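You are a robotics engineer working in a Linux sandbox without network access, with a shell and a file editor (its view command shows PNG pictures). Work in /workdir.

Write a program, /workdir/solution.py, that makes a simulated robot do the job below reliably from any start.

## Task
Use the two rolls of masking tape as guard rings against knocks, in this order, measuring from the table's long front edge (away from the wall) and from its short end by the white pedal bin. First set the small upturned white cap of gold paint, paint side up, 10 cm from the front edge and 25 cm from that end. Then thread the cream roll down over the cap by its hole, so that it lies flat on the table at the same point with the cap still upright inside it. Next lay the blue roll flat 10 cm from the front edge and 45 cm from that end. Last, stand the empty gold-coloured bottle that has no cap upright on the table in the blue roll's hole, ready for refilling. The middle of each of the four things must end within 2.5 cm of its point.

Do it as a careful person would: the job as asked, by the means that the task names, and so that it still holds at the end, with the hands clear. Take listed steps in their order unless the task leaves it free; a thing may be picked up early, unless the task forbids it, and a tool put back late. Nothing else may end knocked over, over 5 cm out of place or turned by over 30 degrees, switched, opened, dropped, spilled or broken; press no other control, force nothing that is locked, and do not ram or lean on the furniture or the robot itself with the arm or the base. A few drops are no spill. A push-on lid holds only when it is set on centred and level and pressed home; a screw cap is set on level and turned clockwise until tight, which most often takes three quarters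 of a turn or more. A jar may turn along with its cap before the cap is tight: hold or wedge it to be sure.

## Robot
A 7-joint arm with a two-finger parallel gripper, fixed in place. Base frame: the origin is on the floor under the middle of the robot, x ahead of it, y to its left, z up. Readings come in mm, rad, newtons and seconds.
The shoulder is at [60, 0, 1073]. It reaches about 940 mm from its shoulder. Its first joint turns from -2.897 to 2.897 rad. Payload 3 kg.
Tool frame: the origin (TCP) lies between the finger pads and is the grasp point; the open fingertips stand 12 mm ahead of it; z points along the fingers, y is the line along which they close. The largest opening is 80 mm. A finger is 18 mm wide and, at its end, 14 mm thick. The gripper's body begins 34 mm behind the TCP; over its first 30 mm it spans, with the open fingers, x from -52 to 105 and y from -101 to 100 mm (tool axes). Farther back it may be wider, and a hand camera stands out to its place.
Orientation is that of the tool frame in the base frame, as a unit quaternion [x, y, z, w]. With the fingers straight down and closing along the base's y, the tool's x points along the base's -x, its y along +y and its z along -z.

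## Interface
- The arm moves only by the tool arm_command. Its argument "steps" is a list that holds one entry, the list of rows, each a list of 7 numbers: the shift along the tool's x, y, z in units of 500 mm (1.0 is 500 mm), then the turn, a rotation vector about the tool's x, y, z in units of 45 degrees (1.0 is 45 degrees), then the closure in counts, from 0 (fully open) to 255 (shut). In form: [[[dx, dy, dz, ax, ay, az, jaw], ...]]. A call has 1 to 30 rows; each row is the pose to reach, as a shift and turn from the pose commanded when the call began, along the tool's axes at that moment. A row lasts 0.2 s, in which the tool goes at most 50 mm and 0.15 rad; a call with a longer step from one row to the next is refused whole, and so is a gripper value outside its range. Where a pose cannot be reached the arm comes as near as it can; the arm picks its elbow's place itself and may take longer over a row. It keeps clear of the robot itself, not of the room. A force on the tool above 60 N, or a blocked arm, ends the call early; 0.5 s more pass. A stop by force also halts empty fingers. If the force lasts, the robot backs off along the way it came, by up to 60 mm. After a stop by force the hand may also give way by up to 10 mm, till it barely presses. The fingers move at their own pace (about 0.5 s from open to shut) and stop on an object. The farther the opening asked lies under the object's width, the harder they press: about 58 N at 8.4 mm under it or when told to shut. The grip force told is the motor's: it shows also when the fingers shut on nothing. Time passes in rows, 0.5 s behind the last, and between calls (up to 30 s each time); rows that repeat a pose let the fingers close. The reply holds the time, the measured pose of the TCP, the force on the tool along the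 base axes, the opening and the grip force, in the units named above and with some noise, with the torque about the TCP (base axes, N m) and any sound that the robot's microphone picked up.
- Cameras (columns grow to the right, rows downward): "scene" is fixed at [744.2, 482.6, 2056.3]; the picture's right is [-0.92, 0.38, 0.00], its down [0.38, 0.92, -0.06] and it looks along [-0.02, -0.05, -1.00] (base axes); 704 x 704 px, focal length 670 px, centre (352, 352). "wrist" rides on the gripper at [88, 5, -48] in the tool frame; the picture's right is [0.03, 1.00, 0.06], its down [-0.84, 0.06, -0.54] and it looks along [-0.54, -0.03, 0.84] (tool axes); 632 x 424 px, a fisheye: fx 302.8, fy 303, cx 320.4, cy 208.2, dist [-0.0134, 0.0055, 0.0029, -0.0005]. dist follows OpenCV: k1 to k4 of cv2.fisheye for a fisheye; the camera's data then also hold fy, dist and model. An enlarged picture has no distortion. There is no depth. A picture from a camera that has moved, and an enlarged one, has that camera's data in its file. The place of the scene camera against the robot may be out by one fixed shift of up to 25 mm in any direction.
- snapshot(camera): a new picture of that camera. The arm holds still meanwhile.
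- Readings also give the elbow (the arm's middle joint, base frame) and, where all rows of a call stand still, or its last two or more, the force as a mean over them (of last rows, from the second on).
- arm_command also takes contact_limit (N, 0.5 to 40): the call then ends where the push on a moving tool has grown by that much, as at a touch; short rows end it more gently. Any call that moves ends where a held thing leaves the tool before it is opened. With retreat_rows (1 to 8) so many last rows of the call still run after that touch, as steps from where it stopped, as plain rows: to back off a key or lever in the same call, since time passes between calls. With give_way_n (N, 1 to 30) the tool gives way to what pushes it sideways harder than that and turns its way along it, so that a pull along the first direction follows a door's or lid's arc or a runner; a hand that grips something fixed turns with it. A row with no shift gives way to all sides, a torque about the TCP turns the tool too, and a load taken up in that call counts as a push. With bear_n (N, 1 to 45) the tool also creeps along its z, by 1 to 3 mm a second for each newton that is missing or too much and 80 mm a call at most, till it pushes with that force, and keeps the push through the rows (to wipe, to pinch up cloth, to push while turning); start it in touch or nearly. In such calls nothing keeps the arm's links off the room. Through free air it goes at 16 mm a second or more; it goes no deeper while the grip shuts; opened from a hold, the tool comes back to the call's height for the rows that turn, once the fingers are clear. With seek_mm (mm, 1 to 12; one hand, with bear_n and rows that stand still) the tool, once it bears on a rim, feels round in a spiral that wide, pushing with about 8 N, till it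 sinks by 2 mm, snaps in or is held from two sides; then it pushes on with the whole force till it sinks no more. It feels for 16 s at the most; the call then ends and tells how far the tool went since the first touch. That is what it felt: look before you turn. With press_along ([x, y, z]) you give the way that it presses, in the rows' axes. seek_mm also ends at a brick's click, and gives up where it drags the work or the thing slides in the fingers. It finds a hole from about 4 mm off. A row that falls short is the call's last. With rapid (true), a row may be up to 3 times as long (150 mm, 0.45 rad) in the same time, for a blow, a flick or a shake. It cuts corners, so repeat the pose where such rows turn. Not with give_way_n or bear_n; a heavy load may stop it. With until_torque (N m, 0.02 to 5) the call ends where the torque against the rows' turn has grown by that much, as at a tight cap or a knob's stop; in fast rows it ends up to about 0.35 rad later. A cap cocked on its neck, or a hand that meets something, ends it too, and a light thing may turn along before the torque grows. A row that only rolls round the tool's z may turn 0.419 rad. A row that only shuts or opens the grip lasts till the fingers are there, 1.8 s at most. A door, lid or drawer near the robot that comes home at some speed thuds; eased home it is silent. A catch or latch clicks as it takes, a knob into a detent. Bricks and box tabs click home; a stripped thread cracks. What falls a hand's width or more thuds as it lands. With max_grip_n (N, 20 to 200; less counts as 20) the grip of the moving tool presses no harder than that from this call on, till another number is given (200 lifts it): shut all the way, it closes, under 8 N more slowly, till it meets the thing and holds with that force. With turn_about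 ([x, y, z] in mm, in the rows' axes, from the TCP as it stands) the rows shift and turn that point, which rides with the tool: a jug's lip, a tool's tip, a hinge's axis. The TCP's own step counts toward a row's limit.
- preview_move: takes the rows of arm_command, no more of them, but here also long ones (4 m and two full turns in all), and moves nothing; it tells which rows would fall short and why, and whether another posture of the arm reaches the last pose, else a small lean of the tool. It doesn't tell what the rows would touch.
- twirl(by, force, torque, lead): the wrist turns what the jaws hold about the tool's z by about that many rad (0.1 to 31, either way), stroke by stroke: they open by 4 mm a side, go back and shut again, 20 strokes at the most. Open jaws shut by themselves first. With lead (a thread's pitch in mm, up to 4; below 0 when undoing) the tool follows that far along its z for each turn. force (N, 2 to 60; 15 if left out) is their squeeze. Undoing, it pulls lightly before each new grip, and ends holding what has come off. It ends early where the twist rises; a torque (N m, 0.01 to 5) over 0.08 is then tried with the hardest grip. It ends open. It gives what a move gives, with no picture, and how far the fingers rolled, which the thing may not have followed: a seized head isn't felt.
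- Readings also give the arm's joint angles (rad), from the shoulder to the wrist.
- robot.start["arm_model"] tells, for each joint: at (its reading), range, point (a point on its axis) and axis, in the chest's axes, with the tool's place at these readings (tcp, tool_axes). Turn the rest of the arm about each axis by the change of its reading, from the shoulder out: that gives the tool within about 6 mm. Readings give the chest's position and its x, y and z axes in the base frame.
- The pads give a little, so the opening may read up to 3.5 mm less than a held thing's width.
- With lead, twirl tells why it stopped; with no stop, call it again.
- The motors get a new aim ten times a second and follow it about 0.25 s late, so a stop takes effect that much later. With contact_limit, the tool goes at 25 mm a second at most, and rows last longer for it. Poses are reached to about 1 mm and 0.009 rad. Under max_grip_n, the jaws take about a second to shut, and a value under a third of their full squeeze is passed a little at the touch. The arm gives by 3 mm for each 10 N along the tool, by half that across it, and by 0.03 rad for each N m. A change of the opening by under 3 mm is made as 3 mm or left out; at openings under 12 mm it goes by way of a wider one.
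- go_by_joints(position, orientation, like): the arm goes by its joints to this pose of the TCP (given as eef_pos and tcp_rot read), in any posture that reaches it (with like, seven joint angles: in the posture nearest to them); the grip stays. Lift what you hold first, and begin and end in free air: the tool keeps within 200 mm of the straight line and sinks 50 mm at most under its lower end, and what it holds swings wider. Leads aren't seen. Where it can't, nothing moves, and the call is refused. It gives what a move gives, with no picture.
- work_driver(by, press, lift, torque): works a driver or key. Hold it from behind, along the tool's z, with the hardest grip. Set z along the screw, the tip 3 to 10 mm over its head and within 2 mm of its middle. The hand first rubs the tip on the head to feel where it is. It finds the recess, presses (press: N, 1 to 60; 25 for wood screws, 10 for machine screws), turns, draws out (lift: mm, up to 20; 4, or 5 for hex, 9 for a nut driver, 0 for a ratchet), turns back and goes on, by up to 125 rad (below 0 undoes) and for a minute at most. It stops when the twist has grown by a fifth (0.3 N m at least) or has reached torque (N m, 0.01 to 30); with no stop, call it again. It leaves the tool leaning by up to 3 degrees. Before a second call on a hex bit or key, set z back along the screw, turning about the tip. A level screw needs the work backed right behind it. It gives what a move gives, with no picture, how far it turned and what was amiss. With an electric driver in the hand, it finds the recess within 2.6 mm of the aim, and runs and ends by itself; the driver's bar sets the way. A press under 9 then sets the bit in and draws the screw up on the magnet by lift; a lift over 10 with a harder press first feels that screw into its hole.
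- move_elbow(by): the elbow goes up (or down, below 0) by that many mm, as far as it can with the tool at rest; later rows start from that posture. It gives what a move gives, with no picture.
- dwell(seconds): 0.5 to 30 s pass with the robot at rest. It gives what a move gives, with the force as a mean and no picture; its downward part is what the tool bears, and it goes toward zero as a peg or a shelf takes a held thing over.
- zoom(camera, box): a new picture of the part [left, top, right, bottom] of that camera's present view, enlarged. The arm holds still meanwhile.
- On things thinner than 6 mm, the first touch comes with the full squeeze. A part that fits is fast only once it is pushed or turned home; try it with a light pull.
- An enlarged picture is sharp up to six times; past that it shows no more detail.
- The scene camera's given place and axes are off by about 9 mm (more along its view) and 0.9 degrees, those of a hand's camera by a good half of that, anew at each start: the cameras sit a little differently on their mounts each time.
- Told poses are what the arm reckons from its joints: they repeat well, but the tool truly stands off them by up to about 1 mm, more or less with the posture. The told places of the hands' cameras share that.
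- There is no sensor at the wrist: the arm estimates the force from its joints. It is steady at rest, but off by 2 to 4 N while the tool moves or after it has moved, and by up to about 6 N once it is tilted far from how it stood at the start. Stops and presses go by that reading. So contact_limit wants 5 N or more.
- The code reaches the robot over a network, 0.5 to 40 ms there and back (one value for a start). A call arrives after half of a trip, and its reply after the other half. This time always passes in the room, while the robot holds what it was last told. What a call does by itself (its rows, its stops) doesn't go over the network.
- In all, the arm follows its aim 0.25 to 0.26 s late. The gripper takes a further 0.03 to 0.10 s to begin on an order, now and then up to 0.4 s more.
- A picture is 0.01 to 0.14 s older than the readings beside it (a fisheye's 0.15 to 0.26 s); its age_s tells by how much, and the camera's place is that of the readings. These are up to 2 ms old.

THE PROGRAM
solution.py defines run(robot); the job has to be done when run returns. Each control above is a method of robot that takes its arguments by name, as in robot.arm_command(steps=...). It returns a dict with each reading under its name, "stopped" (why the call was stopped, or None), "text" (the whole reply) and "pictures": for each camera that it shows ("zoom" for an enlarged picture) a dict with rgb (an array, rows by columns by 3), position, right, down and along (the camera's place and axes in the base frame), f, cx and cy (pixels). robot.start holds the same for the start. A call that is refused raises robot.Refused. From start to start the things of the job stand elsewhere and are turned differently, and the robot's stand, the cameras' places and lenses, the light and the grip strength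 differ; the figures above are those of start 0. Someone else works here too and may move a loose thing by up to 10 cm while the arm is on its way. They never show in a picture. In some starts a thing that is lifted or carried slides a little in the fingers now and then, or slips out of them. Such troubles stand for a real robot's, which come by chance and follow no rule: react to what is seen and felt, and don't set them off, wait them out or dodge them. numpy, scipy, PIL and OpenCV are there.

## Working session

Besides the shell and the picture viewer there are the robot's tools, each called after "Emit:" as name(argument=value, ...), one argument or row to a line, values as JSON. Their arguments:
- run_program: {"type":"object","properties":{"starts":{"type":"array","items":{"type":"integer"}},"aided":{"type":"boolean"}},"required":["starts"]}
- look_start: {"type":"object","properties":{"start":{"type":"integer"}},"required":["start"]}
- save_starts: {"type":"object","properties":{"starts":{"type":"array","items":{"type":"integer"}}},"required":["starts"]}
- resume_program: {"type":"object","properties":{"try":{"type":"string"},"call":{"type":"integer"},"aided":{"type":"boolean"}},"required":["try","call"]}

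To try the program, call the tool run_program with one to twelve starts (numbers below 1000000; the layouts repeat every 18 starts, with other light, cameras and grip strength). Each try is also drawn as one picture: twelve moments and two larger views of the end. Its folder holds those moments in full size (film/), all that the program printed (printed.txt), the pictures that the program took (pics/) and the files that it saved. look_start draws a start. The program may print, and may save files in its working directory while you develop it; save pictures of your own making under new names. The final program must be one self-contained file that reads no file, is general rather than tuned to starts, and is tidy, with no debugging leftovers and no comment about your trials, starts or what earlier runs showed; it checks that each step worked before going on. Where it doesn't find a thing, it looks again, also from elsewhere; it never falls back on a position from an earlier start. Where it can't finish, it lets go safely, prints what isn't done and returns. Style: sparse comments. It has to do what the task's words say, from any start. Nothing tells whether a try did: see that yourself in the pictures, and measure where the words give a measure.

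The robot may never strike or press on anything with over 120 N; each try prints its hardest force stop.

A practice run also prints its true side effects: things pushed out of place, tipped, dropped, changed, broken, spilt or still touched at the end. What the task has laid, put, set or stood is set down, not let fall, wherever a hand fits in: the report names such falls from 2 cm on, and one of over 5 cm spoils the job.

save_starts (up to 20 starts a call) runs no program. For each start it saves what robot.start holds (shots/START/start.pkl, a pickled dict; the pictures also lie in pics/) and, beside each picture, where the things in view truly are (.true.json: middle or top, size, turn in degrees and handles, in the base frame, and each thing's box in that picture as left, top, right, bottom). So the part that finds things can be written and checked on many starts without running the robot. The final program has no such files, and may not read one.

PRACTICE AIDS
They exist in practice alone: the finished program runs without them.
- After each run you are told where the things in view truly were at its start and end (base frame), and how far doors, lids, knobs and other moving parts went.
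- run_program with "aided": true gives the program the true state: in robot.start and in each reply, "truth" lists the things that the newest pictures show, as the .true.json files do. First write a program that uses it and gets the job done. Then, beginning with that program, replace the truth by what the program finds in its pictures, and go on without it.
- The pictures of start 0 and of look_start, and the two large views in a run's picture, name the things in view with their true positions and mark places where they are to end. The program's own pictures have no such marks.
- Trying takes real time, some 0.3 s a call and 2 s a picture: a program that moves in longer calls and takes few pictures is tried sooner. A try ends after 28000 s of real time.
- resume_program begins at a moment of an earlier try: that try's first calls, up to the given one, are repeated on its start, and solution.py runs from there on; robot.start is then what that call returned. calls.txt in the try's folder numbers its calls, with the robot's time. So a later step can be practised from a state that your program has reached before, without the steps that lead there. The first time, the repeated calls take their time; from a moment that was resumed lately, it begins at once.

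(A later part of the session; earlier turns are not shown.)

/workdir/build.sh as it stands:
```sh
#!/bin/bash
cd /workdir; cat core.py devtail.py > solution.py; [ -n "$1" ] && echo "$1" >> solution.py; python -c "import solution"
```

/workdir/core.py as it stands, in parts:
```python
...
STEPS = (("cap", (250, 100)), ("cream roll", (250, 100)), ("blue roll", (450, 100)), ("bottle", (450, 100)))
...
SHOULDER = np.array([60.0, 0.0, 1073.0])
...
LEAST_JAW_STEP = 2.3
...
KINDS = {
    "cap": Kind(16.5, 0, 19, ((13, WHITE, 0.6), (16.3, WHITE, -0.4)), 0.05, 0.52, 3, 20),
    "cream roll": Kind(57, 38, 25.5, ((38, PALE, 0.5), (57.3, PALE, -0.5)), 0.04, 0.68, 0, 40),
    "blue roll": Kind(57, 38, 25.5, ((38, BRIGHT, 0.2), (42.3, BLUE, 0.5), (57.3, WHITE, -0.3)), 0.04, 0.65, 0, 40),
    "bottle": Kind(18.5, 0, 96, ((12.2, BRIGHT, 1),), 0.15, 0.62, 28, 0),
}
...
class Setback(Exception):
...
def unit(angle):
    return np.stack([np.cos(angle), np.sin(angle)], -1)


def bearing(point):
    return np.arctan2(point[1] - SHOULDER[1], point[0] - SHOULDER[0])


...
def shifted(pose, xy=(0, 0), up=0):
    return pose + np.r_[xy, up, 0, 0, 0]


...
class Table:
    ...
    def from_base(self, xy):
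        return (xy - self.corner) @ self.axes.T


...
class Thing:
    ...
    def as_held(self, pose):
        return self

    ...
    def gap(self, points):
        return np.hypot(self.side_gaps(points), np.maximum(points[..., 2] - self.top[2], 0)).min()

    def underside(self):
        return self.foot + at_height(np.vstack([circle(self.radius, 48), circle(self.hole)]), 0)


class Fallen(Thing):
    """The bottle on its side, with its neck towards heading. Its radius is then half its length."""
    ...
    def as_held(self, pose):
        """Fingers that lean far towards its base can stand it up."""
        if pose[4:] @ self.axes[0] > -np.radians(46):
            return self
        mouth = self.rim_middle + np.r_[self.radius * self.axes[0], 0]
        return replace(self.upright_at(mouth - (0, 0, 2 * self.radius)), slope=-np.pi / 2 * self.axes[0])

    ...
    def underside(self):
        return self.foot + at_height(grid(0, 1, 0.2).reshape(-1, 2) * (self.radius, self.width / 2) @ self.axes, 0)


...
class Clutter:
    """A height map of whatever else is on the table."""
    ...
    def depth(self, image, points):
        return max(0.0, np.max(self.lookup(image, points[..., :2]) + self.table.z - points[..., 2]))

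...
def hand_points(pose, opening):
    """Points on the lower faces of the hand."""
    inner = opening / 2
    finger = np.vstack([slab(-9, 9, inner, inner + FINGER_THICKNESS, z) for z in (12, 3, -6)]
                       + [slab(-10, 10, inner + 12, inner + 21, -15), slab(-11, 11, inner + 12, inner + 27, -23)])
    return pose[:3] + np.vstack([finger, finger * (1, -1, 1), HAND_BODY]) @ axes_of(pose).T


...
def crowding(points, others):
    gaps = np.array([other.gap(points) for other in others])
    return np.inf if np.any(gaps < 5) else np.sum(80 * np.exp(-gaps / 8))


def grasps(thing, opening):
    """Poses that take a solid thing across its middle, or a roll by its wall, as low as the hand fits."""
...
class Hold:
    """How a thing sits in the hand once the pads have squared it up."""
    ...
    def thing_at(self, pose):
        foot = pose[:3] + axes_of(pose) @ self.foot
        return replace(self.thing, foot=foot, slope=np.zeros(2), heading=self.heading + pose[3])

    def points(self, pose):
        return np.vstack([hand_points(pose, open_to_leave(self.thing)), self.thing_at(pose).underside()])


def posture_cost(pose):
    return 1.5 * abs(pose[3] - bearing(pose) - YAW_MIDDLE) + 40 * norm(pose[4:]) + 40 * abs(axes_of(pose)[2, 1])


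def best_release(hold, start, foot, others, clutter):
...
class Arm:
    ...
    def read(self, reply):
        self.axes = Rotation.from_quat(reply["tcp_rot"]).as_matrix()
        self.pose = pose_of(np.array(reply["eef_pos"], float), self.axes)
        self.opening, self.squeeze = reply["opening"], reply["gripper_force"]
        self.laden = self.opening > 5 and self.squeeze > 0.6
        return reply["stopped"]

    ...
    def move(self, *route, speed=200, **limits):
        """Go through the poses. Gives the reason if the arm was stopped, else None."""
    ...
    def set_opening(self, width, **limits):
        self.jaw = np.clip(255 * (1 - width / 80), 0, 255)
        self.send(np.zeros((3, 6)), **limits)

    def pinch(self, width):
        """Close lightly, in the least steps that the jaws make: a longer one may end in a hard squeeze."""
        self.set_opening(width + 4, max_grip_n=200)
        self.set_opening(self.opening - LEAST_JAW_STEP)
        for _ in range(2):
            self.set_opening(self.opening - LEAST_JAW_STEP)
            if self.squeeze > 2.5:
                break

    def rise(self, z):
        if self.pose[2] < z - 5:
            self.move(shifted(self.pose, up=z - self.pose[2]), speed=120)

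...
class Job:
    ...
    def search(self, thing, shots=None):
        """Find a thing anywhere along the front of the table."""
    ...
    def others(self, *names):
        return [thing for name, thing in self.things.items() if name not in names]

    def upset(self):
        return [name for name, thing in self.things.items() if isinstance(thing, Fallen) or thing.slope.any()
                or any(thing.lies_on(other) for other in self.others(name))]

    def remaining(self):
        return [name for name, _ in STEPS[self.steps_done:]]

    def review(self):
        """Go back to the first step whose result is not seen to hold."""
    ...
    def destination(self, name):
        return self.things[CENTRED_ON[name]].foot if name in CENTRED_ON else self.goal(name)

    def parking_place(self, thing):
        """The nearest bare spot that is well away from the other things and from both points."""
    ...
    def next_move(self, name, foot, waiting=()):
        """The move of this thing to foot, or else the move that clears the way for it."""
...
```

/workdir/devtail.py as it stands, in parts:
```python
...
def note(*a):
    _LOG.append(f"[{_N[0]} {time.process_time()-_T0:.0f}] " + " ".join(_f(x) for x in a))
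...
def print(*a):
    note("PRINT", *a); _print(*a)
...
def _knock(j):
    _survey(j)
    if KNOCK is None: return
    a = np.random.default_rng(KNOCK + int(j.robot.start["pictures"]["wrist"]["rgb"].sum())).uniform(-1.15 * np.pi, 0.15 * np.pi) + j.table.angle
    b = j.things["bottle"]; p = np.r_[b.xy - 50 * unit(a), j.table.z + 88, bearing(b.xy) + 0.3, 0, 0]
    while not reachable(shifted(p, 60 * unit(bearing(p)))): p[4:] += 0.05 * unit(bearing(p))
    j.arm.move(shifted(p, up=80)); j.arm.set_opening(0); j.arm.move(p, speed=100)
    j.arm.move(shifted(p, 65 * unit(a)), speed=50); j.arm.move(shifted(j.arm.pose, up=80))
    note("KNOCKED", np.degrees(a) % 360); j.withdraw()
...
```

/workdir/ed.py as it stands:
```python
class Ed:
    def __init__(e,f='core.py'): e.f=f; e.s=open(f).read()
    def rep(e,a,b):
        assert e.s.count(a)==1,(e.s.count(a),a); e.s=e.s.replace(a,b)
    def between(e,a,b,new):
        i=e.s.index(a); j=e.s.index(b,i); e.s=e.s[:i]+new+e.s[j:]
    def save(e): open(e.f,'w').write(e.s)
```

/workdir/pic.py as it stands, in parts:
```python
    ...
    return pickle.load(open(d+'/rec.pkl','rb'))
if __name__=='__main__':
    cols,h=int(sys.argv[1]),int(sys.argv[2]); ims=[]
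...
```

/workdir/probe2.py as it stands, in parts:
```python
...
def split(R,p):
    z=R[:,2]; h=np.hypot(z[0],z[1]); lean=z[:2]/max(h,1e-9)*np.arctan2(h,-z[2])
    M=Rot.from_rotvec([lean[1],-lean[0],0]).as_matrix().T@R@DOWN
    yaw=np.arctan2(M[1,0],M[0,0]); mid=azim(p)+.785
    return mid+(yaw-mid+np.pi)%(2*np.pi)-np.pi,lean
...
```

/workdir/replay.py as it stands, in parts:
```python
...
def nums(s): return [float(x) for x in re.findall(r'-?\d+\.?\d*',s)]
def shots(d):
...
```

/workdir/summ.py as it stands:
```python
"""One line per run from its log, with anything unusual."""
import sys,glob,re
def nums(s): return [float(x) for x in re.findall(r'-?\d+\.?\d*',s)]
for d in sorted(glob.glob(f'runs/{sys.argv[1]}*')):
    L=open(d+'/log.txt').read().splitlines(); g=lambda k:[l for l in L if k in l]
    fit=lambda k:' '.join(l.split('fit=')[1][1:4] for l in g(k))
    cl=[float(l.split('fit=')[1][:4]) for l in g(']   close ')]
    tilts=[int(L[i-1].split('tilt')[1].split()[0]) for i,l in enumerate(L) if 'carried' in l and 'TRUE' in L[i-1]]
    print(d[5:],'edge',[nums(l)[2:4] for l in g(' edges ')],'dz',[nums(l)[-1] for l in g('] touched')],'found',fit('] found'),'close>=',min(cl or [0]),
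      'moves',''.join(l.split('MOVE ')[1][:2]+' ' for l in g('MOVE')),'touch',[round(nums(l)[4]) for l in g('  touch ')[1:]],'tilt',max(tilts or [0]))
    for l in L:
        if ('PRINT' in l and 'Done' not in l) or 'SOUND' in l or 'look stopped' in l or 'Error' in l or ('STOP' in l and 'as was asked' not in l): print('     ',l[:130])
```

```bash
cd /workdir && for n in 007 008 009 010 011 012 013 014 015 016 017 018 019; do d=$(ls -d runs/${n}_*); echo "== $d $(wc -l < $d/printed.txt)"; grep -i -B2 crack $d/printed.txt | head -4 | cut -c1-170; done; echo; sed -n '/^def run(robot):/,$p' runs/019*/solution.py | tail -32; head -12 runs/019*/printed.txt | cut -c1-160
```

```text
== runs/007_start11 15
36 36.6 1.5 36.6 2.6 None 237.4
35.7 36.3 1.9 36.3 2.5 None 242.3
35.4 31.4 14.5 35.3 0.1 crack 247.2
== runs/008_start11 10
44 -31.5 44.6 0.0 None 206.1 [617.6, 531.2, 862.5] None
33 0 32.3 0.0 None 207.4 [617.8, 531.3, 862.9] None
0 0 21.8 19.1 crack 208.8 [617.8, 531.2, 863.0] None
== runs/009_start11 12
== runs/010_start11 11
44.6 37 [(37.0, 0.6, None), (37.0, 0.5, None), (37.0, 0.7, None)] 0.7
43.9 36 [(36.6, 1.2, None), (36.6, 1.7, None), (36.6, 1.4, None)] 0.9
44.6 35 [(35.3, 0.0, 'crack'), (35.3, 0.1, None), (35.3, 0.1, None)] 1.8
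== runs/011_start15 5
43.7 36 [(36.0, 2.0, None), (36.0, 1.4, None), (36.0, 1.4, None)] 0.9
43.9 35 [(35.5, 3.3, None), (35.5, 3.2, None), (35.5, 3.9, None)] 0.9
43.7 34.5 [(34.3, 0.1, 'crack'), (34.3, 0.1, None), (34.3, 0.1, None)] 1.2
== runs/012_start6 21
== runs/013_start6 22
== runs/014_start11 2
39.2 36.2 38.9>36.6/2@0.7 39.6>35.6/4@1.3 39.6>35.6/4@1.2 39.6>35.6/4@0.7 39.6>35.6/4@0.8 39.6>35.3/4@1.2 39.3>35.3/4@1.2 39.6>35.3/4@1.3 39.3>35.6/4@1.2 39.6>35.6/4@0.7 
44 36.1 44.6>35.3/4@1.1 44.6>34.3/19>35.6/0@0.8 CRACK
== runs/015_start11 4
47.4 38.8 47.9>38.9/0@0.7 47.9>38.9/0@0.9 47.9>38.9/0@0.9 47.9>38.9/0@0.9 47.9>38.9/0@0.7 47.9>38.9/0@0.9 47.9>38.9/0@0.7 47.9>38.9/0@1.0 47.9>38.9/0@0.7 47.9>38.9/0@1.0 
39.2 36.2 38.9>36.6/2@1.3 39.6>35.6/4@0.7 39.6>35.6/4@0.7 39.6>35.3/5@1.2 39.3>35.6/4@0.7 39.6>35.3/4@1.3 39.6>35.3/4@1.2 39.3>35.6/4@0.7 39.3>35.6/4@1.3 39.6>35.3/4@1.2 
38.6 35.7 38.6>36.3/3@1.2 39.3>36.3/2@1.2 39.3>36.0/2@1.2 38.9>35.6/0@1.3 CRACK
== runs/016_start6 12
== runs/017_start11 8
== runs/018_start6 11
== runs/019_start15 13

def run(robot):
    def go(w, n=1, dz=0, **k):
        return robot.arm_command(steps=[[[0,0,dz/500*(i+1)/n,0,0,0,255*(1-w/80)] for i in range(n)]], **k)
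    go(48, max_grip_n=200); res={}; random.seed(1)
    for i in range(70):
        go(48,2); a = go(random.uniform(39.0,41.8),3); a=go(a["opening"]-2.3,3); w=a["opening"]-2.3
        r = go(w,1); r2 = go(w,3,-6); r3=go(w,3,6)
        f=[x["gripper_force"] for x in (r,r2,r3)]
        res.setdefault(a["opening"],[]).append(f'{r3["opening"]}/{f[2]:.0f}'+(f'!{f}' if max(f)-min(f)>2.5 else '')+(f'@{r["t"]-a["t"]:.1f}' if r["t"]-a["t"]>1.35 else ''))
        if any(x.get("heard") for x in (a,r,r2,r3)):
            print("CRACK",i,[(x["opening"],x["gripper_force"],x.get("heard")) for x in (a,r,r2,r3)]); break
    for k in sorted(res): print(k,*res[k])
    go(50); go(50,2,-45)
36.0 34.6/8 34.6/9 34.6/8 34.3/7 34.3/7
36.2 34.6/8 34.6/7
36.5 34.8/6 34.8/6 34.6/7 34.8/6 34.6/6 34.8/6 34.8/6 34.6/6 34.8/6
36.7 34.8/7 34.8/6 34.8/6 34.8/6 34.8/5 34.8/6
37.0 35.0/6 35.0/6 35.0/6 34.8/5 34.8/5
37.2 35.0/4 35.0/4 34.8/4 35.0/4
37.4 35.0/4 35.5/5 35.0/4
37.7 35.3/3 35.3/3 35.3/4 35.3/3 35.3/2 35.3/3 35.3/3 35.5/3 35.5/6 35.3/3 35.5/4 35.5/3
37.9 35.5/4 35.5/3 35.5/3 35.3/3 35.5/2 35.3/2 35.3/3
38.2 35.5/1 35.5/2
38.4 36.0/2 35.8/2 35.8/2 35.8/1 35.5/2 36.0/4 35.5/1 35.8/2
38.6 36.0/2 36.0/2 35.8/2 35.8/1
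```

```bash
cd /workdir && cat > /tmp/e.py <<'EOF'
from ed import Ed
e=Ed()
e.between('    def pinch(self, width):','    def rise(','''    def pinch(self, width):
        """Close lightly, in the jaws' least steps: a longer one, or one from contact, may squeeze hard."""
        for slack in np.arange(4.4, 1, -0.7):
            self.set_opening(width + slack, max_grip_n=200)
            for _ in range(2):
                self.set_opening(self.opening - LEAST_JAW_STEP)
                if self.squeeze > 1.8:
                    return

''')
e.save()
d=Ed('devtail.py')
d.rep("j.table.z + 88","j.table.z + 99")
d.rep("j.arm.move(shifted(p, 65 * unit(a)), speed=50)","j.arm.move(shifted(p, 62 * unit(a)), speed=170)")
d.save()
s=Ed('summ.py')
s.rep("    L=open(d","    if not glob.glob(d+'/log.txt'): continue\n    L=open(d")
s.save()
EOF
PYTHONPATH=/workdir python /tmp/e.py; ./build.sh 'KNOCK = 1'
```

```text
(no output)
```

Emit:
run_program(
  starts=[36,39,44],
  aided=true,
)

```text
start 36: the program ran to its end; ended at 111 s after 51 calls; force stops 0; side effects: spent bottle tipped; picture: runs/025_start36/film.png
truly, at the start (base frame, mm): upturned cap of gold paint middle [448.0, 531.0, 767.0], turned -178.0 degrees; bare front strip top [855.0, 471.0, 758.0], turned 3.0 degrees; masking tape middle [296.0, 513.0, 771.0], turned 91.0 degrees; masking tape middle [738.0, 466.0, 771.0], turned -120.0 degrees; empty uncapped paint bottle middle [613.0, 551.0, 806.0], turned 102.0 degrees
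truly, at the end (base frame, mm): upturned cap of gold paint middle [448.0, 531.0, 767.0], turned -178.0 degrees; bare front strip top [855.0, 471.0, 758.0], turned 3.0 degrees; masking tape middle [296.0, 513.0, 771.0], turned 91.0 degrees; masking tape middle [738.0, 466.0, 771.0], turned -120.0 degrees; empty uncapped paint bottle middle [668.0, 552.0, 776.0], turned 85.0 degrees; turntable plate middle [468.0, 703.0, 801.0], turned to 0.0 degrees (shut 0.0, open 360.0); white mixing cup middle [647.0, 699.0, 774.0], turned -11.0 degrees; gold paint bottle cap middle [597.0, 847.0, 850.0], turned 56.0 degrees; gold paint bottle middle [597.0, 847.0, 806.0], turned 56.0 degrees; rinse jar middle [502.0, 863.0, 803.0], turned 2.0 degrees; blue mixing cup middle [369.0, 802.0, 774.0], turned -42.0 degrees; wooden stir stick middle [236.0, 601.0, 759.0], turned 17.0 degrees; black timer case middle [796.0, 738.0, 804.0], turned -36.0 degrees; stubby yellow brush middle [223.0, 678.0, 764.0], turned -5.0 degrees; fine black brush middle [233.0, 716.0, 761.0], turned 2.0 degrees; wide red brush middle [208.0, 762.0, 763.0], turned 6.0 degrees
truly, parts that move: turntable plate turns from 0 (shut) to 360 (open) degrees: 0 at the start, 0 to 0 on the way, 0 at the end
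Stopped: the hand has no way to move the blue roll. Not done: cap, cream roll, blue roll, bottle.

start 39: the program ran to its end; ended at 326 s after 186 calls; force stops 0; side effects: none; picture: runs/025_start39/film.png
truly, at the start (base frame, mm): upturned cap of gold paint middle [544.0, 459.0, 771.0], turned 50.0 degrees; bare front strip top [846.0, 437.0, 761.0], turned 0.0 degrees; masking tape middle [163.0, 527.0, 774.0], turned -44.0 degrees; masking tape middle [758.0, 433.0, 774.0], turned -33.0 degrees; empty uncapped paint bottle middle [384.0, 528.0, 809.0], turned -87.0 degrees
truly, at the end (base frame, mm): upturned cap of gold paint middle [315.0, 409.0, 771.0], turned 49.0 degrees; bare front strip top [846.0, 437.0, 761.0], turned 0.0 degrees; masking tape middle [321.0, 402.0, 774.0], turned -46.0 degrees; masking tape middle [517.0, 410.0, 774.0], turned -33.0 degrees; empty uncapped paint bottle middle [517.0, 409.0, 809.0], turned -172.0 degrees; white mixing cup middle [598.0, 618.0, 778.0], turned -7.0 degrees; turntable plate middle [477.0, 681.0, 804.0], turned to 0.0 degrees (shut 0.0, open 360.0); turntable stand middle [477.0, 681.0, 778.0], turned -22.0 degrees; wooden stir stick middle [254.0, 608.0, 762.0], turned -2.0 degrees; gold paint bottle cap middle [591.0, 825.0, 853.0], turned 40.0 degrees; gold paint bottle middle [591.0, 825.0, 809.0], turned 40.0 degrees; fine black brush middle [227.0, 715.0, 764.0], turned -5.0 degrees
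truly, parts that move: turntable plate turns from 0 (shut) to 360 (open) degrees: 0 at the start, 0 to 0 on the way, 0 at the end
Done: the cap stands in the cream roll and the bottle in the blue roll, each at its point.

start 44: the program ran to its end; ended at 537 s after 304 calls; force stops 0; side effects: spent bottle tipped; picture: runs/025_start44/film.png
truly, at the start (base frame, mm): upturned cap of gold paint middle [750.0, -138.0, 777.0], turned 132.0 degrees; bare front strip top [900.0, -413.0, 767.0], turned -51.0 degrees; masking tape middle [560.0, 177.0, 780.0], turned 60.0 degrees; masking tape middle [865.0, -240.0, 780.0], turned -160.0 degrees; empty uncapped paint bottle middle [754.0, -67.0, 815.0], turned -45.0 degrees; wooden stir stick middle [647.0, 134.0, 768.0], turned -100.0 degrees; stubby yellow brush middle [717.0, 175.0, 774.0], turned -72.0 degrees; fine black brush middle [726.0, 254.0, 770.0], turned -52.0 degrees; wide red brush middle [789.0, 243.0, 772.0], turned -47.0 degrees; sanding block middle [800.0, 364.0, 782.0], turned 33.0 degrees; turntable plate middle [864.0, 32.0, 810.0], turned to -0.0 degrees (shut 0.0, open 360.0); sponge middle [879.0, 273.0, 783.0]
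truly, at the end (base frame, mm): upturned cap of gold paint middle [750.0, -138.0, 777.0], turned 132.0 degrees; bare front strip top [900.0, -413.0, 767.0], turned -51.0 degrees; masking tape middle [560.0, 177.0, 780.0], turned 60.0 degrees; masking tape middle [865.0, -240.0, 780.0], turned -160.0 degrees; empty uncapped paint bottle middle [743.0, -9.0, 786.0], turned 11.0 degrees; turntable plate middle [866.0, 32.0, 810.0], turned to 2.9 degrees (shut 0.0, open 360.0); wooden stir stick middle [647.0, 134.0, 768.0], turned -100.0 degrees; stubby yellow brush middle [717.0, 175.0, 774.0], turned -72.0 degrees; wide red brush middle [789.0, 243.0, 772.0], turned -47.0 degrees; fine black brush middle [726.0, 254.0, 770.0], turned -52.0 degrees; white mixing cup middle [996.0, -71.0, 784.0], turned -81.0 degrees; gold paint bottle cap middle [1041.0, 1.0, 859.0], turned -55.0 degrees; gold paint bottle middle [1041.0, 1.0, 815.0], turned -55.0 degrees; sponge middle [879.0, 273.0, 783.0]; blue mixing cup middle [979.0, 218.0, 784.0], turned -58.0 degrees; rinse jar middle [1059.0, 175.0, 812.0], turned -52.0 degrees
truly, parts that move: turntable plate turns from 0 (shut) to 360 (open) degrees: -0 at the start, -0 to 2.9 on the way, 2.9 at the end
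Starting again with the bottle: the fingers met something on the way down.
Starting again with the bottle: the fingers met something on the way down.
Starting again with the bottle: the fingers met something on the way down.
Starting again with the bottle: the fingers met something on the way down.
Starting again with the bottle: the bottle is not where it was.
Starting again with the bottle: the fingers met something on the way down.
Starting again with the bottle: the bottle is not where it was.
Starting again with the bottle: the fingers met something on the way down.
Starting again with the bottle: the bottle is not where it was.
Starting again with the bottle: the bottle is not where it was.
Starting again with the bottle: the bottle is not where it was.
Starting again with the bottle: the fingers met something on the way down.
Starting again with the bottle: the bottle is not where it was.
Starting again with the bottle: the fingers met something on the way down.
Starting again with the bottle: the bottle is not where it was.
Starting again with the bottle: the fingers met something on the way down.
Starting again with the bottle: the bottle is not where it was.
Starting again with the bottle: the fingers met something on the way down.
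Starting again with the bottle: the bottle is not where it was.
Starting again with the bottle: the fingers met something on the way down.
Starting again with the bottle: the bottle is not where it was.
Starting again with the bottle: the fingers met something on the way down.
Starting again with the bottle: the bottle is not where it was.
Starting again with the bottle: the fingers met something on the way down.
Stopped: too many attempts. Not done: cap, cream roll, blue roll, bottle.
```

```bash
cd /workdir && python summ.py 025; for d in runs/025*; do echo $d; grep -B1 -A200 KNOCKED $d/log.txt | sed '/MOVE cap/,$d' | grep -v "view\|STOP\|carried" | cut -c1-130 | head -32; done
```

```text
025_start36 edge [[3.75, 7.55]] dz [0.11] found .80 .94 .93 .79 close>= 0 moves  touch [] tilt 0
      [51 31] PRINT Stopped: the hand has no way to move the blue roll. Not done: cap, cream roll, blue roll, bottle.
025_start39 edge [[2.37, 7.2]] dz [-0.55] found .78 .95 .92 .84 close>= 0.81 moves bo bo ca cr bl bo  touch [-1, -3, 0, 0, 0, 0] tilt 90
      [60 29] STOP stopped in row 3: the held thing left the tool; the commanded pose is now the measured one [-0.5, 0.2, 0.7]
      [61 29] STOP stopped in row 4: the held thing left the tool; the commanded pose is now the measured one [-0.8, -0.6, -0.1]
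      [84 31] STOP stopped in row 3: the held thing left the tool; the commanded pose is now the measured one [0.2, 0.1, 2.2]
      [175 38] STOP stopped in row 3: the held thing left the tool; the commanded pose is now the measured one [0.3, 0.5, 2.0]
025_start44 edge [[3.55, 8.42]] dz [0.68] found .86 .95 .93 .87 close>= 0.8 moves bo bo bo bo bo bo bo bo bo bo bo bo bo bo bo bo bo bo bo bo bo bo bo bo  touch [] tilt 0
      [57 31] PRINT Starting again with the bottle: the fingers met something on the way down.
      [70 33] PRINT Starting again with the bottle: the fingers met something on the way down.
      [83 34] PRINT Starting again with the bottle: the fingers met something on the way down.
      [96 35] PRINT Starting again with the bottle: the fingers met something on the way down.
      [105 36] PRINT Starting again with the bottle: the bottle is not where it was.
      [117 37] PRINT Starting again with the bottle: the fingers met something on the way down.
      [126 38] PRINT Starting again with the bottle: the bottle is not where it was.
      [138 39] PRINT Starting again with the bottle: the fingers met something on the way down.
      [147 40] PRINT Starting again with the bottle: the bottle is not where it was.
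      [155 40] PRINT Starting again with the bottle: the bottle is not where it was.
      [163 41] PRINT Starting again with the bottle: the bottle is not where it was.
      [175 42] PRINT Starting again with the bottle: the fingers met something on the way down.
      [184 43] PRINT Starting again with the bottle: the bottle is not where it was.
      [196 44] PRINT Starting again with the bottle: the fingers met something on the way down.
      [205 45] PRINT Starting again with the bottle: the bottle is not where it was.
      [217 46] PRINT Starting again with the bottle: the fingers met something on the way down.
      [226 47] PRINT Starting again with the bottle: the bottle is not where it was.
      [238 48] PRINT Starting again with the bottle: the fingers met something on the way down.
      [247 49] PRINT Starting again with the bottle: the bottle is not where it was.
      [259 50] PRINT Starting again with the bottle: the fingers met something on the way down.
      [268 50] PRINT Starting again with the bottle: the bottle is not where it was.
      [280 52] PRINT Starting again with the bottle: the fingers met something on the way down.
      [289 52] PRINT Starting again with the bottle: the bottle is not where it was.
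      [301 53] PRINT Starting again with the bottle: the fingers met something on the way down.
      [304 53] PRINT Stopped: too many attempts. Not done: cap, cream roll, blue roll, bottle.
runs/025_start36
[39 23]     TRUE bottle [669. 561. 776.] tilt 90 tool [-11.3  -27.18 164.93] 
[39 23] KNOCKED 338.31
[40 23]     TRUE bottle [668. 552. 776.] tilt 90 tool [ -2.87 -30.56 163.85] 
[50 29] refound bottle [668.74 551.65 758.  ] s=1.008 fit=0.83 FALLEN 355
[50 30] grasp cost bottle inf
[50 30] grasp cost bottle 159.99
[50 30] grasp cost blue roll inf
[50 31] grasp cost blue roll inf
[50 31] grasp cost blue roll inf
[50 31] grasp cost blue roll inf
[51 31] PRINT Stopped: the hand has no way to move the blue roll. Not done: cap, cream roll, blue roll, bottle.
[51 31] END cap [448.24 530.65 758.  ] s=1.008 fit=0.94 uv [377.89 206.89]
[51 31] END cream roll [293.84 514.45 758.  ] s=1.008 fit=0.97 uv [222.84 198.93]
[51 31] END blue roll [737.24 466.45 758.  ] s=1.008 fit=0.95 uv [663.06 127.4 ]
[51 31] END bottle [668.74 551.65 758.  ] s=1.008 fit=0.83 FALLEN 355 uv [599.19 216.13]
runs/025_start39
[39 22]     TRUE bottle [403. 477. 780.] tilt 90 tool [ 36.21 -22.24 160.07] 
[39 22] KNOCKED 303.78
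[50 28] refound bottle [402.84 476.84 761.4 ] s=0.984 fit=0.90 FALLEN 291
[50 28] grasp cost bottle 108.42
[50 28] MOVE bottle [408.48 462.14 776.9    1.94   0.     0.  ] [146.43 377.38 761.4 ]
[53 28]   close bottle [404.24 473.34 761.4 ] s=0.984 fit=0.83 FALLEN 291 [ 1.4 -3.5]
[56 29]   close bottle [405.64 471.24 761.4 ] s=0.984 fit=0.84 FALLEN 291 [ 1.4 -2.1]
[57 29]   at grasp [-0.18  0.46 -0.7   0.   -0.    0.  ] 56.60
[60 29]   gripped 35.40 2.70 36.41
[60 29]   route [ 0.  0. 25.  0.  0.  0.] [134.11 368.33 776.2    0.63   0.     0.  ]
[61 29]     TRUE bottle [403. 477. 805.] tilt 90 tool [-21.54   0.29  -3.46] 
[63 29]     TRUE bottle [152. 381. 804.] tilt 90 tool [-21.72  -0.03  -2.78] 
[65 30]     TRUE bottle [151. 382. 790.] tilt 90 tool [-21.69   0.48  -3.43] 
[66 30]     TRUE bottle [151. 381. 780.] tilt 90 tool [-21.4    0.45  -4.65] 
[66 30]   touch [-0.21 -0.23 -0.8  -0.   -0.01  0.  ]
[74 30] grasp cost bottle 76.23
[74 30] MOVE bottle [135.78 370.12 782.21   3.77   0.68   0.49] [146.43 377.38 761.4 ]
[77 30]   close bottle [151.05 382.05 761.4 ] s=0.984 fit=0.87 FALLEN 216 [0.7 1.4]
[80 31]   close bottle [153.85 384.15 761.4 ] s=0.984 fit=0.95 FALLEN 216 [2.8 2.1]
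[81 31]   at grasp [-0.18  0.18 -0.21  0.    0.    0.  ] 55.90
[84 31]   gripped 35.70 2.40 36.41
[84 31]   route [ 0.  0. 25.  0.  0.  0.] [148.67 378.51 826.65   3.51  -0.68  -0.26]
[85 31]     TRUE bottle [151. 382. 849.] tilt 90 tool [ 7.68  0.54 12.17] 
[86 31]     TRUE bottle [146. 377. 837.] tilt 0 tool [ 7.74  0.43 13.06] 
[88 31]     TRUE bottle [145. 377. 823.] tilt 0 tool [ 6.78 -0.12 12.88] 
[89 31]     TRUE bottle [146. 377. 809.] tilt 0 tool [ 7.51  0.41 12.47] 
[89 31]   touch [-0.27 -0.21 -3.35  0.    0.    0.  ]
[99 32] grasp cost cap 6.43
runs/025_start44
[39 23]     TRUE bottle [743.  -9. 786.] tilt 90 tool [ -1.02  46.32 160.89] 
[39 23] KNOCKED 108.83
[50 30] refound bottle [743.24 -10.05 767.3 ] s=1.000 fit=0.90 FALLEN 101
[50 31] grasp cost bottle 221.29
[50 31] MOVE bottle [739.76   7.85 788.7    1.76   0.16  -0.82] [419.9   98.22 767.3 ]
[53 31]   close bottle [744.64 -10.75 767.3 ] s=1.000 fit=0.87 FALLEN 101 [ 1.4 -0.7]
[56 31]   close bottle [743.94 -12.15 767.3 ] s=1.000 fit=0.85 FALLEN 101 [-0.7 -1.4]
[57 31]   at grasp [ 0.64  1.75 39.7  -0.    0.    0.01] 56.90
[57 31] PRINT Starting again with the bottle: the fingers met something on the way down.
[63 32] grasp cost bottle 252.29
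[63 32] MOVE bottle [740.46   4.35 788.7    1.76   0.16  -0.82] [419.9   98.22 767.3 ]
[66 32]   close bottle [744.64 -10.05 767.3 ] s=1.000 fit=0.86 FALLEN 101 [0.7 3.5]
[69 32]   close bottle [743.94 -12.85 767.3 ] s=1.000 fit=0.85 FALLEN 101 [-0.7 -2.8]
[70 33]   at grasp [ 0.94  2.85 40.2   0.01  0.01  0.  ] 57.00
[70 33] PRINT Starting again with the bottle: the fingers met something on the way down.
[76 33] grasp cost bottle 267.29
[76 33] MOVE bottle [741.16   3.65 788.7    1.76   0.16  -0.82] [419.9   98.22 767.3 ]
[79 33]   close bottle [743.94 -10.05 767.3 ] s=1.000 fit=0.86 FALLEN 101 [-0.7  4.2]
[82 34]   close bottle [743.94 -12.15 767.3 ] s=1.000 fit=0.84 FALLEN 101 [ 0.  -2.1]
[83 34]   at grasp [-0.66  2.05 31.4   0.   -0.    0.  ] 57.00
[83 34] PRINT Starting again with the bottle: the fingers met something on the way down.
[89 34] grasp cost bottle 282.29
[89 34] MOVE bottle [741.16   4.35 788.7    1.76   0.16  -0.82] [419.9   98.22 767.3 ]
[92 35]   close bottle [744.64 -11.45 767.3 ] s=1.000 fit=0.87 FALLEN 101 [0.  2.1]
[95 35]   close bottle [743.94 -12.15 767.3 ] s=1.000 fit=0.86 FALLEN 101 [-0.7 -0.7]
[96 35]   at grasp [ 0.04  0.25 27.5  -0.    0.   -0.  ] 56.90
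[96 35] PRINT Starting again with the bottle: the fingers met something on the way down.
[102 36] grasp cost bottle 295.30
[102 36] MOVE bottle [740.6    4.33 792.16  -1.38   0.1   -0.51] [419.9   98.22 767.3 ]
[105 36]   close bottle [741.84  -5.15 767.3 ] s=1.000 fit=0.83 FALLEN 101 [-2.1  7.7]
[105 36] PRINT Starting again with the bottle: the bottle is not where it was.
[110 36] grasp cost bottle 297.29
```

```bash
cd /workdir && cat > /tmp/e.py <<'EOF'
from ed import Ed
e=Ed()
e.rep("cost += 200 - 100 * np.cos(","cost += 140 - 40 * np.cos(")
e.rep('''        return 4 * self.depth(self.solid, points) + 0.5 * self.depth(self.doubtful, points - (0, 0, 4))
''','''        depth = self.depth(self.solid, points)
        return depth * (4 + depth / 4) + 0.5 * self.depth(self.doubtful, points - (0, 0, 4))
''')
e.rep("15 * repeats","30 * repeats")
e.rep('''    def as_held(self, pose):
        return self

''','''    def as_held(self, pose):
        return self

    def grip_angles(self):
        """Pairs of a yaw, counted from the thing's bearing, and a lean."""
        return itertools.product(np.radians(range(-90, 181, 10)), np.radians(range(0, 43, 3)))

    def grip_spots(self, closing):
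        wall = (self.radius + self.hole) / 2 * closing / norm(closing)
        return [self.xy - wall, self.xy + wall] if self.hole else [self.xy]

''')
e.rep('''slope=-np.pi / 2 * self.axes[0])

''','''slope=-np.pi / 2 * self.axes[0])

    def grip_angles(self):
        lengthwise = (self.heading - bearing(self.xy)) % np.pi
        return itertools.product((lengthwise, lengthwise - np.pi), np.radians(range(0, 49, 3)))

    def grip_spots(self, closing):
        return [self.xy + share * self.radius * self.axes[0] for share in (0.33, 0, -0.5)]

''')
e.between('''    middle, turns, most_lean = thing.xy, np''','''        yaw = bearing(thing.xy) + turn''','''    for turn, lean in thing.grip_angles():
''')
e.between('''        for side in (-1, 1) if thing.hole''','''            pose[:3] = np.r_[spot''','''        for spot in thing.grip_spots(axes[:2, 1]):
''')
e.between('''        note("  close", found''','''    def check_surroundings''','''        note("  close", found, found.xy - thing.xy)
        shift = found.xy - thing.xy
        if isinstance(thing, Fallen):
            shift = thing.axes[1] * (thing.axes[1] @ shift)  # Seen aslant, its ends mislead.
        if found.fit < 0.75 * thing.kind.least_fit or norm(shift) > 5:
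            raise Setback(f"the {name} is not where it was")
        self.things[name] = replace(thing, foot=thing.foot + np.r_[shift, 0])
        return shift

''')
e.save()
EOF
PYTHONPATH=/workdir python /tmp/e.py; cat > mc.py <<'EOF'
"""Planner Monte Carlo: displaced things, no simulator."""
from replay import *
import copy, multiprocessing as mp, collections
def setup(d):
    T,S=shots(d); L=open(d+'/log.txt').read().splitlines(); th={}
    for n in KINDS:
        l=[l for l in L if '] sized '+n in l][0]; v=nums(l.split(n)[1]); th[n]=Thing(n,np.array(v[:3]),v[3])
    return T,th,Clutter([s for k,s,_ in S if k<=24],T,th.values())
def one(d):
    cv2.setNumThreads(1)
    T,th,C=setup(d); rng=np.random.default_rng(int(d.split('start')[1])); out=[]
    for it in range(int(sys.argv[2])):
        j=Job.__new__(Job); j.table,j.clutter,j.things,j.failed_grasps,j.steps_done=T,C,dict(th),[],0
        n=rng.choice(['cream roll','blue roll','bottle']) if sys.argv[1]=='move' else 'bottle'
        when=[s for s,_ in STEPS].index(n) if sys.argv[1]=='move' else rng.choice([1,2]); moved=False; seq=''
        try:
            for k in range(14):
                if j.steps_done==when and not moved:
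                    moved=True; t=j.things[n]
                    while True:
                        a=rng.uniform(0,7); f=t.foot+np.r_[rng.uniform(40,110)*unit(a),0]
                        new=replace(t,foot=f) if sys.argv[1]=='move' else Fallen(n,f,t.scale,heading=rng.uniform(0,6.28))
                        u=new.underside()
                        if T.from_base(new.xy).min()>30 and all(o.gap(u)>0.5 and norm(o.xy-new.xy)>o.radius for o in j.others(n)) and C.depth(C.solid,u)<9: break
                    j.things[n]=new; st=new
                j.review()
                if not j.remaining(): break
                name=(j.upset() or j.remaining())[0]
                foot=j.parking_place(j.things[name]) if j.upset() else j.destination(name)
                name,g,foot=j.next_move(name,foot); h=Hold(j.things[name],g); r=best_release(h,g,foot,j.others(name),C)[1]
                dep=max(C.depth(C.solid,hand_points(g,j.things[name].width+20)),C.depth(C.solid,h.points(r)))
                j.things[name]=h.thing_at(r); seq+=name[:2]+(f'!{dep:.0f} ' if dep>6 else ' ')
                if name==j.remaining()[0]: j.steps_done+=1
            else: seq+='LOOP'
        except GiveUp as e: seq+='GIVEUP '+str(e)[-10:]
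        out.append((seq,d[9:],n,T.from_base(st.xy).round(),round(norm(st.xy-SHOULDER[:2])),round(np.degrees(st.heading-bearing(st.xy))%360)))
    return out
if __name__=='__main__':
    D={}
    for d in sorted(glob.glob('runs/00[56]*')+glob.glob('runs/02[0-3]*')):
        if glob.glob(d+'/log.txt') and '] sized' in open(d+'/log.txt').read(): D[int(d.split('start')[1])%18]=d
    print(sorted(D))
    R=sum(mp.Pool().map(one,D.values(),1),[])
    print(collections.Counter(r[0] for r in R).most_common(8),len(R))
    bad=[r for r in R if 'GIVE' in r[0] or 'LOOP' in r[0] or '!' in r[0]]
    print(len(bad),'bad', sum('GIVE' in r[0] for r in R),'give up')
    for r in bad[:40]: print(*r)
EOF
nproc; time OMP_NUM_THREADS=1 timeout 570 python mc.py move 12
```

```text
2
[0, 1, 2, 3, 4, 5, 6, 7, 8, 9, 10, 11, 12, 13, 14, 15, 16, 17]
[('ca cr bl bo ', 206), ('ca cr GIVEUP  blue roll', 7), ('ca cr bl GIVEUP the bottle', 3)] 216
10 bad 10 give up
ca cr bl GIVEUP the bottle start37 bottle [753. 290.] 914 319
ca cr GIVEUP  blue roll start13 blue roll [844.  74.] 920 329
ca cr GIVEUP  blue roll start41 blue roll [800.  95.] 945 336
ca cr GIVEUP  blue roll start41 blue roll [796. 179.] 981 331
ca cr GIVEUP  blue roll start41 blue roll [773. 134.] 939 333
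ca cr bl GIVEUP the bottle start43 bottle [679. 287.] 901 317
ca cr bl GIVEUP the bottle start43 bottle [748. 228.] 922 322
ca cr GIVEUP  blue roll start44 blue roll [668. 267.] 912 15
ca cr GIVEUP  blue roll start17 blue roll [844. 192.] 938 331
ca cr GIVEUP  blue roll start17 blue roll [849. 147.] 920 333
real	5m57.695s
user	11m46.100s
sys	0m3.070s
```

```bash
cd /workdir && cat > /tmp/m.py <<'EOF'
import glob,re,numpy as np
def nums(s): return [float(x) for x in re.findall(r'-?\d+\.?\d*',s)]
for d in sorted(glob.glob('runs/*/log.txt')):
    if d[5:8] in('025',): continue
    L=open(d).read().splitlines()
    for i,l in enumerate(L):
        m=re.search(r'PRINT.*: the (.*) (is not where|has moved)',l)
        if m:
            n=m[1]; r=[x for x in L[i:] if 'refound '+n in x]; b=[x for x in L[:i] if re.search(r'(view|found|sized) '+n,x) and float(x.split('fit=')[1][:4])>.7]
            if r and b:
                p=np.array(nums(r[0].split(n)[1])[:2]); q=np.array(nums(b[-1].split(n)[1])[:2]); S=np.array([60,0])
                print(d[5:-8],n,q,p,'by',round(np.linalg.norm(p-q)),'range',round(np.linalg.norm(q-S)),'->',round(np.linalg.norm(p-S)))
EOF
python /tmp/m.py; cat > /tmp/r.py <<'EOF'
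import sys; sys.path.insert(0,'/workdir')
from replay import *
for n in KINDS:
    print(n,[r for r in range(850,1000,5) if list(grasps(Thing(n,np.r_[SHOULDER[:2]+r*unit(.5),758]),KINDS[n].radius*0+40))][-1])
EOF
python /tmp/r.py
```

```text
006_start15 cream roll [221.95 488.07] [276.65 468.07] by 58 range 514 -> 516
020_start10 cream roll [ 55.26 448.35] [ 70.66 357.65] by 92 range 448 -> 358
020_start15 cream roll [222.82 488.08] [206.12 434.08] by 57 range 515 -> 458
021_start4 blue roll [665.9 519.3] [741.3 549.9] by 81 range 798 -> 876
022_start15 cream roll [221.55 488.5 ] [266.25 463.2 ] by 51 range 515 -> 507
022_start4 blue roll [464.81 436.39] [558.11 453.09] by 95 range 595 -> 673
022_start7 cream roll [169.05 494.29] [135.75 449.59] by 56 range 506 -> 456
022_start8 cream roll [557.86 176.23] [590.56 248.23] by 79 range 528 -> 586
023_start40 blue roll [667.99 519.21] [555.99 538.51] by 114 range 800 -> 732
023_start41 blue roll [834.44 435.16] [767.74 471.86] by 76 range 888 -> 851
023_start43 cream roll [170.2  492.71] [164.3  418.01] by 75 range 505 -> 431
023_start47 cream roll [188.96 489.22] [126.96 457.82] by 69 range 506 -> 463
cap 870
cream roll 895
blue roll 895Traceback (most recent call last):
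  File "/tmp/r.py", line 4, in <module>
    print(n,[r for r in range(850,1000,5) if list(grasps(Thing(n,np.r_[SHOULDER[:2]+r*unit(.5),758]),KINDS[n].radius*0+40))][-1])
            ~~~~~~~~~~~~~~~~~~~~~~~~~~~~~~~~~~~~~~~~~~~~~~~~~~~~~~~~~~~~~~~~~~~~~~~~~~~~~~~~~~~~~~~~~~~~~~~~~~~~~~~~~~~~~~~~^^^^
IndexError: list index out of range
```

```bash
cd /workdir && time OMP_NUM_THREADS=1 timeout 575 python mc.py fall 8
```

```text
[0, 1, 2, 3, 4, 5, 6, 7, 8, 9, 10, 11, 12, 13, 14, 15, 16, 17]
[('ca cr bo bo bo bo bo bo bo bo bo bo bo bo LOOP', 63), ('ca bo bo bo bo bo bo bo bo bo bo bo bo bo LOOP', 29), ('ca cr GIVEUP the bottle', 13), ('ca GIVEUP the bottle', 12), ('ca cr bo bl bo ', 4), ('ca cr bo!30 bo bo bo bo bo bo bo bo bo bo bo LOOP', 2), ('ca cr bo bo bo bl bo ', 2), ('ca bo bo cr bl bo ', 2)] 144
130 bad 29 give up
ca bo bo bo bo bo bo bo bo bo bo bo bo bo LOOP start37 bottle [688. 178.] 795 215
ca cr bo bo bo bo bo bo bo bo bo bo bo bo LOOP start37 bottle [653. 281.] 832 308
ca GIVEUP the bottle start37 bottle [710. 267.] 866 263
ca bo bo bo bo bo bo bo bo bo bo bo bo bo LOOP start37 bottle [701. 166.] 799 10
ca cr GIVEUP the bottle start37 bottle [751. 247.] 886 143
ca cr bo bo bo bo bo bo bo bo bo bo bo bo LOOP start37 bottle [670. 159.] 769 320
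ca cr bo bo bo bo bo bo bo bo bo bo bo bo LOOP start37 bottle [757. 221.] 876 329
ca cr GIVEUP the bottle start37 bottle [737. 202.] 849 94
ca cr bo bo bo bo bo bo bo bo bo bo bo bo LOOP start13 bottle [444. 185.] 671 39
ca cr bo!30 bo bo bo bo bo bo bo bo bo bo bo LOOP start13 bottle [450. 268.] 740 162
ca cr bo bo bo bo bo bo bo bo bo bo bo bo LOOP start13 bottle [463. 222.] 712 47
ca bo bo bo bo bo bo bo bo bo bo bo bo bo LOOP start13 bottle [390. 192.] 645 98
ca bo bo bo bo bo bo bo bo bo bo bo bo bo LOOP start13 bottle [413. 175.] 644 32
ca cr bo bo bo bo bo bo bo bo bo bo bo bo LOOP start13 bottle [420. 134.] 616 139
ca bo!30 bo bo bo bo bo bo bo bo bo bo bo bo LOOP start13 bottle [329. 258.] 669 278
ca cr bo bo bo bo bo bo bo bo bo bo bo bo LOOP start13 bottle [342. 150.] 582 203
ca cr bo bo bo bo bo bo bo bo bo bo bo bo LOOP start40 bottle [528. 107.] 660 339
ca cr bo bo bo bo bo bo bo bo bo bo bo bo LOOP start40 bottle [526. 108.] 659 128
ca bo bo bo bo bo bo bo bo bo bo bo bo bo LOOP start40 bottle [471. 134.] 636 353
ca bo!18 bo bo bo bo bo bo bo bo bo bo bo bo LOOP start40 bottle [583. 267.] 809 326
ca cr bo bo bo bo bo bo bo bo bo bo bo bo LOOP start40 bottle [557. 177.] 727 5
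ca bo!34 cr bl bo  start40 bottle [455. 256.] 717 140
ca cr bo bo bo bo bo bo bo bo bo bo bo bo LOOP start40 bottle [454. 223.] 691 45
ca bo bo bo bo bo bo bo bo bo bo bo bo bo LOOP start40 bottle [495. 158.] 670 103
ca cr bo bo bo bo bo bo bo bo bo bo bo bo LOOP start41 bottle [502. 219.] 771 141
ca cr bo bo bo bo bo bo bo bo bo bo bo bo LOOP start41 bottle [503. 224.] 775 112
ca cr bo bo bo bo bo bo bo bo bo bo bo bo LOOP start41 bottle [387. 145.] 637 289
ca bo bo bo bo bo bo bo bo bo bo bo bo bo LOOP start41 bottle [388. 160.] 649 16
ca bo bo bo bo bo bo bo bo bo bo bo bo bo LOOP start41 bottle [469. 141.] 693 76
ca cr bo bo bo bo bo bo bo bo bo bo bo bo LOOP start41 bottle [503. 160.] 732 161
ca cr bo bo bo bo bo bo bo bo bo bo bo bo LOOP start43 bottle [665. 177.] 825 233
ca cr GIVEUP the bottle start43 bottle [686. 288.] 908 119
ca GIVEUP the bottle start43 bottle [759. 214.] 923 64
ca cr GIVEUP the bottle start43 bottle [661. 231.] 853 70
ca cr GIVEUP the bottle start43 bottle [768. 184.] 916 140
ca cr GIVEUP the bottle start43 bottle [779. 241.] 955 302
ca cr GIVEUP the bottle start43 bottle [744. 267.] 941 68
ca cr bo bo bo bo bo bo bo bo bo bo bo bo LOOP start44 bottle [331. 217.] 631 222
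ca cr bo bo bo bo bo bo bo bo bo bo bo bo LOOP start44 bottle [419. 173.] 659 117
ca GIVEUP the bottle start44 bottle [478. 227.] 739 62
real	8m7.087s
user	15m48.854s
sys	0m3.872s
```

```bash
cd /workdir && cat > /tmp/e.py <<'EOF'
from ed import Ed
e=Ed()
e.rep('''                # A poor second best; it should at least lie so that it can be stood up next.
                cost += 140 - 40 * np.cos(''','''                # With its neck roughly towards the robot, the next grasp can stand it up.
                cost += 40 - 40 * np.cos(''')
e.rep('''        ranked.append((crowding(points, others) + clutter.cost(points) + posture_cost(pose) + 30 * repeats, pose))
''','''        stays_fallen = isinstance(thing.as_held(pose), Fallen)
        cost = crowding(points, others) + clutter.cost(points) + posture_cost(pose)
        ranked.append((cost + 30 * repeats + 100 * stays_fallen, pose))
''')
e.save()
EOF
PYTHONPATH=/workdir python /tmp/e.py; sed -i "s/if not j.remaining(): break/if not j.remaining() or (moved and sys.argv[1]=='fall' and not j.upset()): break/; s/range(14)/range(9)/" mc.py; time OMP_NUM_THREADS=1 timeout 575 python mc.py fall 8
```

```text
[0, 1, 2, 3, 4, 5, 6, 7, 8, 9, 10, 11, 12, 13, 14, 15, 16, 17]
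[('ca cr bo bo ', 48), ('ca bo bo ', 19), ('ca cr bo ', 15), ('ca cr GIVEUP the bottle', 13), ('ca GIVEUP the bottle', 12), ('ca cr bo bo bo bo bo bo bo LOOP', 8), ('ca bo ', 6), ('ca bo bo bo bo bo bo bo bo LOOP', 4)] 144
47 bad 28 give up
ca GIVEUP the bottle start37 bottle [710. 267.] 866 263
ca cr GIVEUP the bottle start37 bottle [751. 247.] 886 143
ca cr GIVEUP the bottle start37 bottle [737. 202.] 849 94
ca cr bo!30 bo  start13 bottle [450. 268.] 740 162
ca bo!30 bo bo  start13 bottle [329. 258.] 669 278
ca bo bo bo bo bo bo bo bo LOOP start40 bottle [471. 134.] 636 353
ca bo!18 bo  start40 bottle [583. 267.] 809 326
ca bo!34  start40 bottle [455. 256.] 717 140
ca cr bo bo bo bo bo bo bo LOOP start41 bottle [502. 219.] 771 141
ca cr bo bo bo bo bo bo bo LOOP start41 bottle [503. 224.] 775 112
ca cr GIVEUP the bottle start43 bottle [686. 288.] 908 119
ca GIVEUP the bottle start43 bottle [759. 214.] 923 64
ca cr GIVEUP the bottle start43 bottle [661. 231.] 853 70
ca cr GIVEUP the bottle start43 bottle [768. 184.] 916 140
ca cr GIVEUP the bottle start43 bottle [779. 241.] 955 302
ca cr GIVEUP the bottle start43 bottle [744. 267.] 941 68
ca GIVEUP the bottle start44 bottle [478. 227.] 739 62
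ca GIVEUP the bottle start44 bottle [382. 179.] 637 82
ca cr bo bo bo bo bo bo bo LOOP start46 bottle [668.  85.] 714 83
ca GIVEUP the bottle start47 bottle [687. 278.] 870 218
ca ca bo GIVEUP the bottle start12 bottle [292. 103.] 508 189
ca bo bo bo bo bo bo bo bo LOOP start12 bottle [299.  39.] 462 46
ca bo GIVEUP the bottle start12 bottle [322. 120.] 539 190
ca GIVEUP the bottle start12 bottle [434. 107.] 604 275
ca GIVEUP the bottle start12 bottle [418.  94.] 584 272
ca bo bo bo bo bo bo bo bo LOOP start12 bottle [389. 146.] 601 320
ca cr bo bo bo bo bo bo bo LOOP start14 bottle [211. 289.] 580 245
ca cr bo bo bo bo bo bo bo LOOP start14 bottle [184. 226.] 512 134
ca cr bo bo bo bo bo bo bo LOOP start14 bottle [361. 197.] 583 54
ca GIVEUP the bottle start15 bottle [207. 230.] 575 220
ca cr bo!30 bo  start15 bottle [386. 256.] 690 300
ca bo bo bo bo bo bo bo bo LOOP start15 bottle [376. 174.] 619 86
ca cr bo!27 bo  start15 bottle [291. 338.] 708 35
ca cr GIVEUP the bottle start16 bottle [607. 240.] 834 79
ca cr GIVEUP the bottle start16 bottle [633. 192.] 825 272
ca GIVEUP the bottle start16 bottle [746. 248.] 950 26
ca GIVEUP the bottle start16 bottle [728. 271.] 948 16
ca cr GIVEUP the bottle start16 bottle [600. 257.] 839 297
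ca GIVEUP the bottle start38 bottle [544. 238.] 777 259
ca GIVEUP the bottle start38 bottle [435. 208.] 675 129
real	2m55.891s
user	5m39.282s
sys	0m1.780s
```

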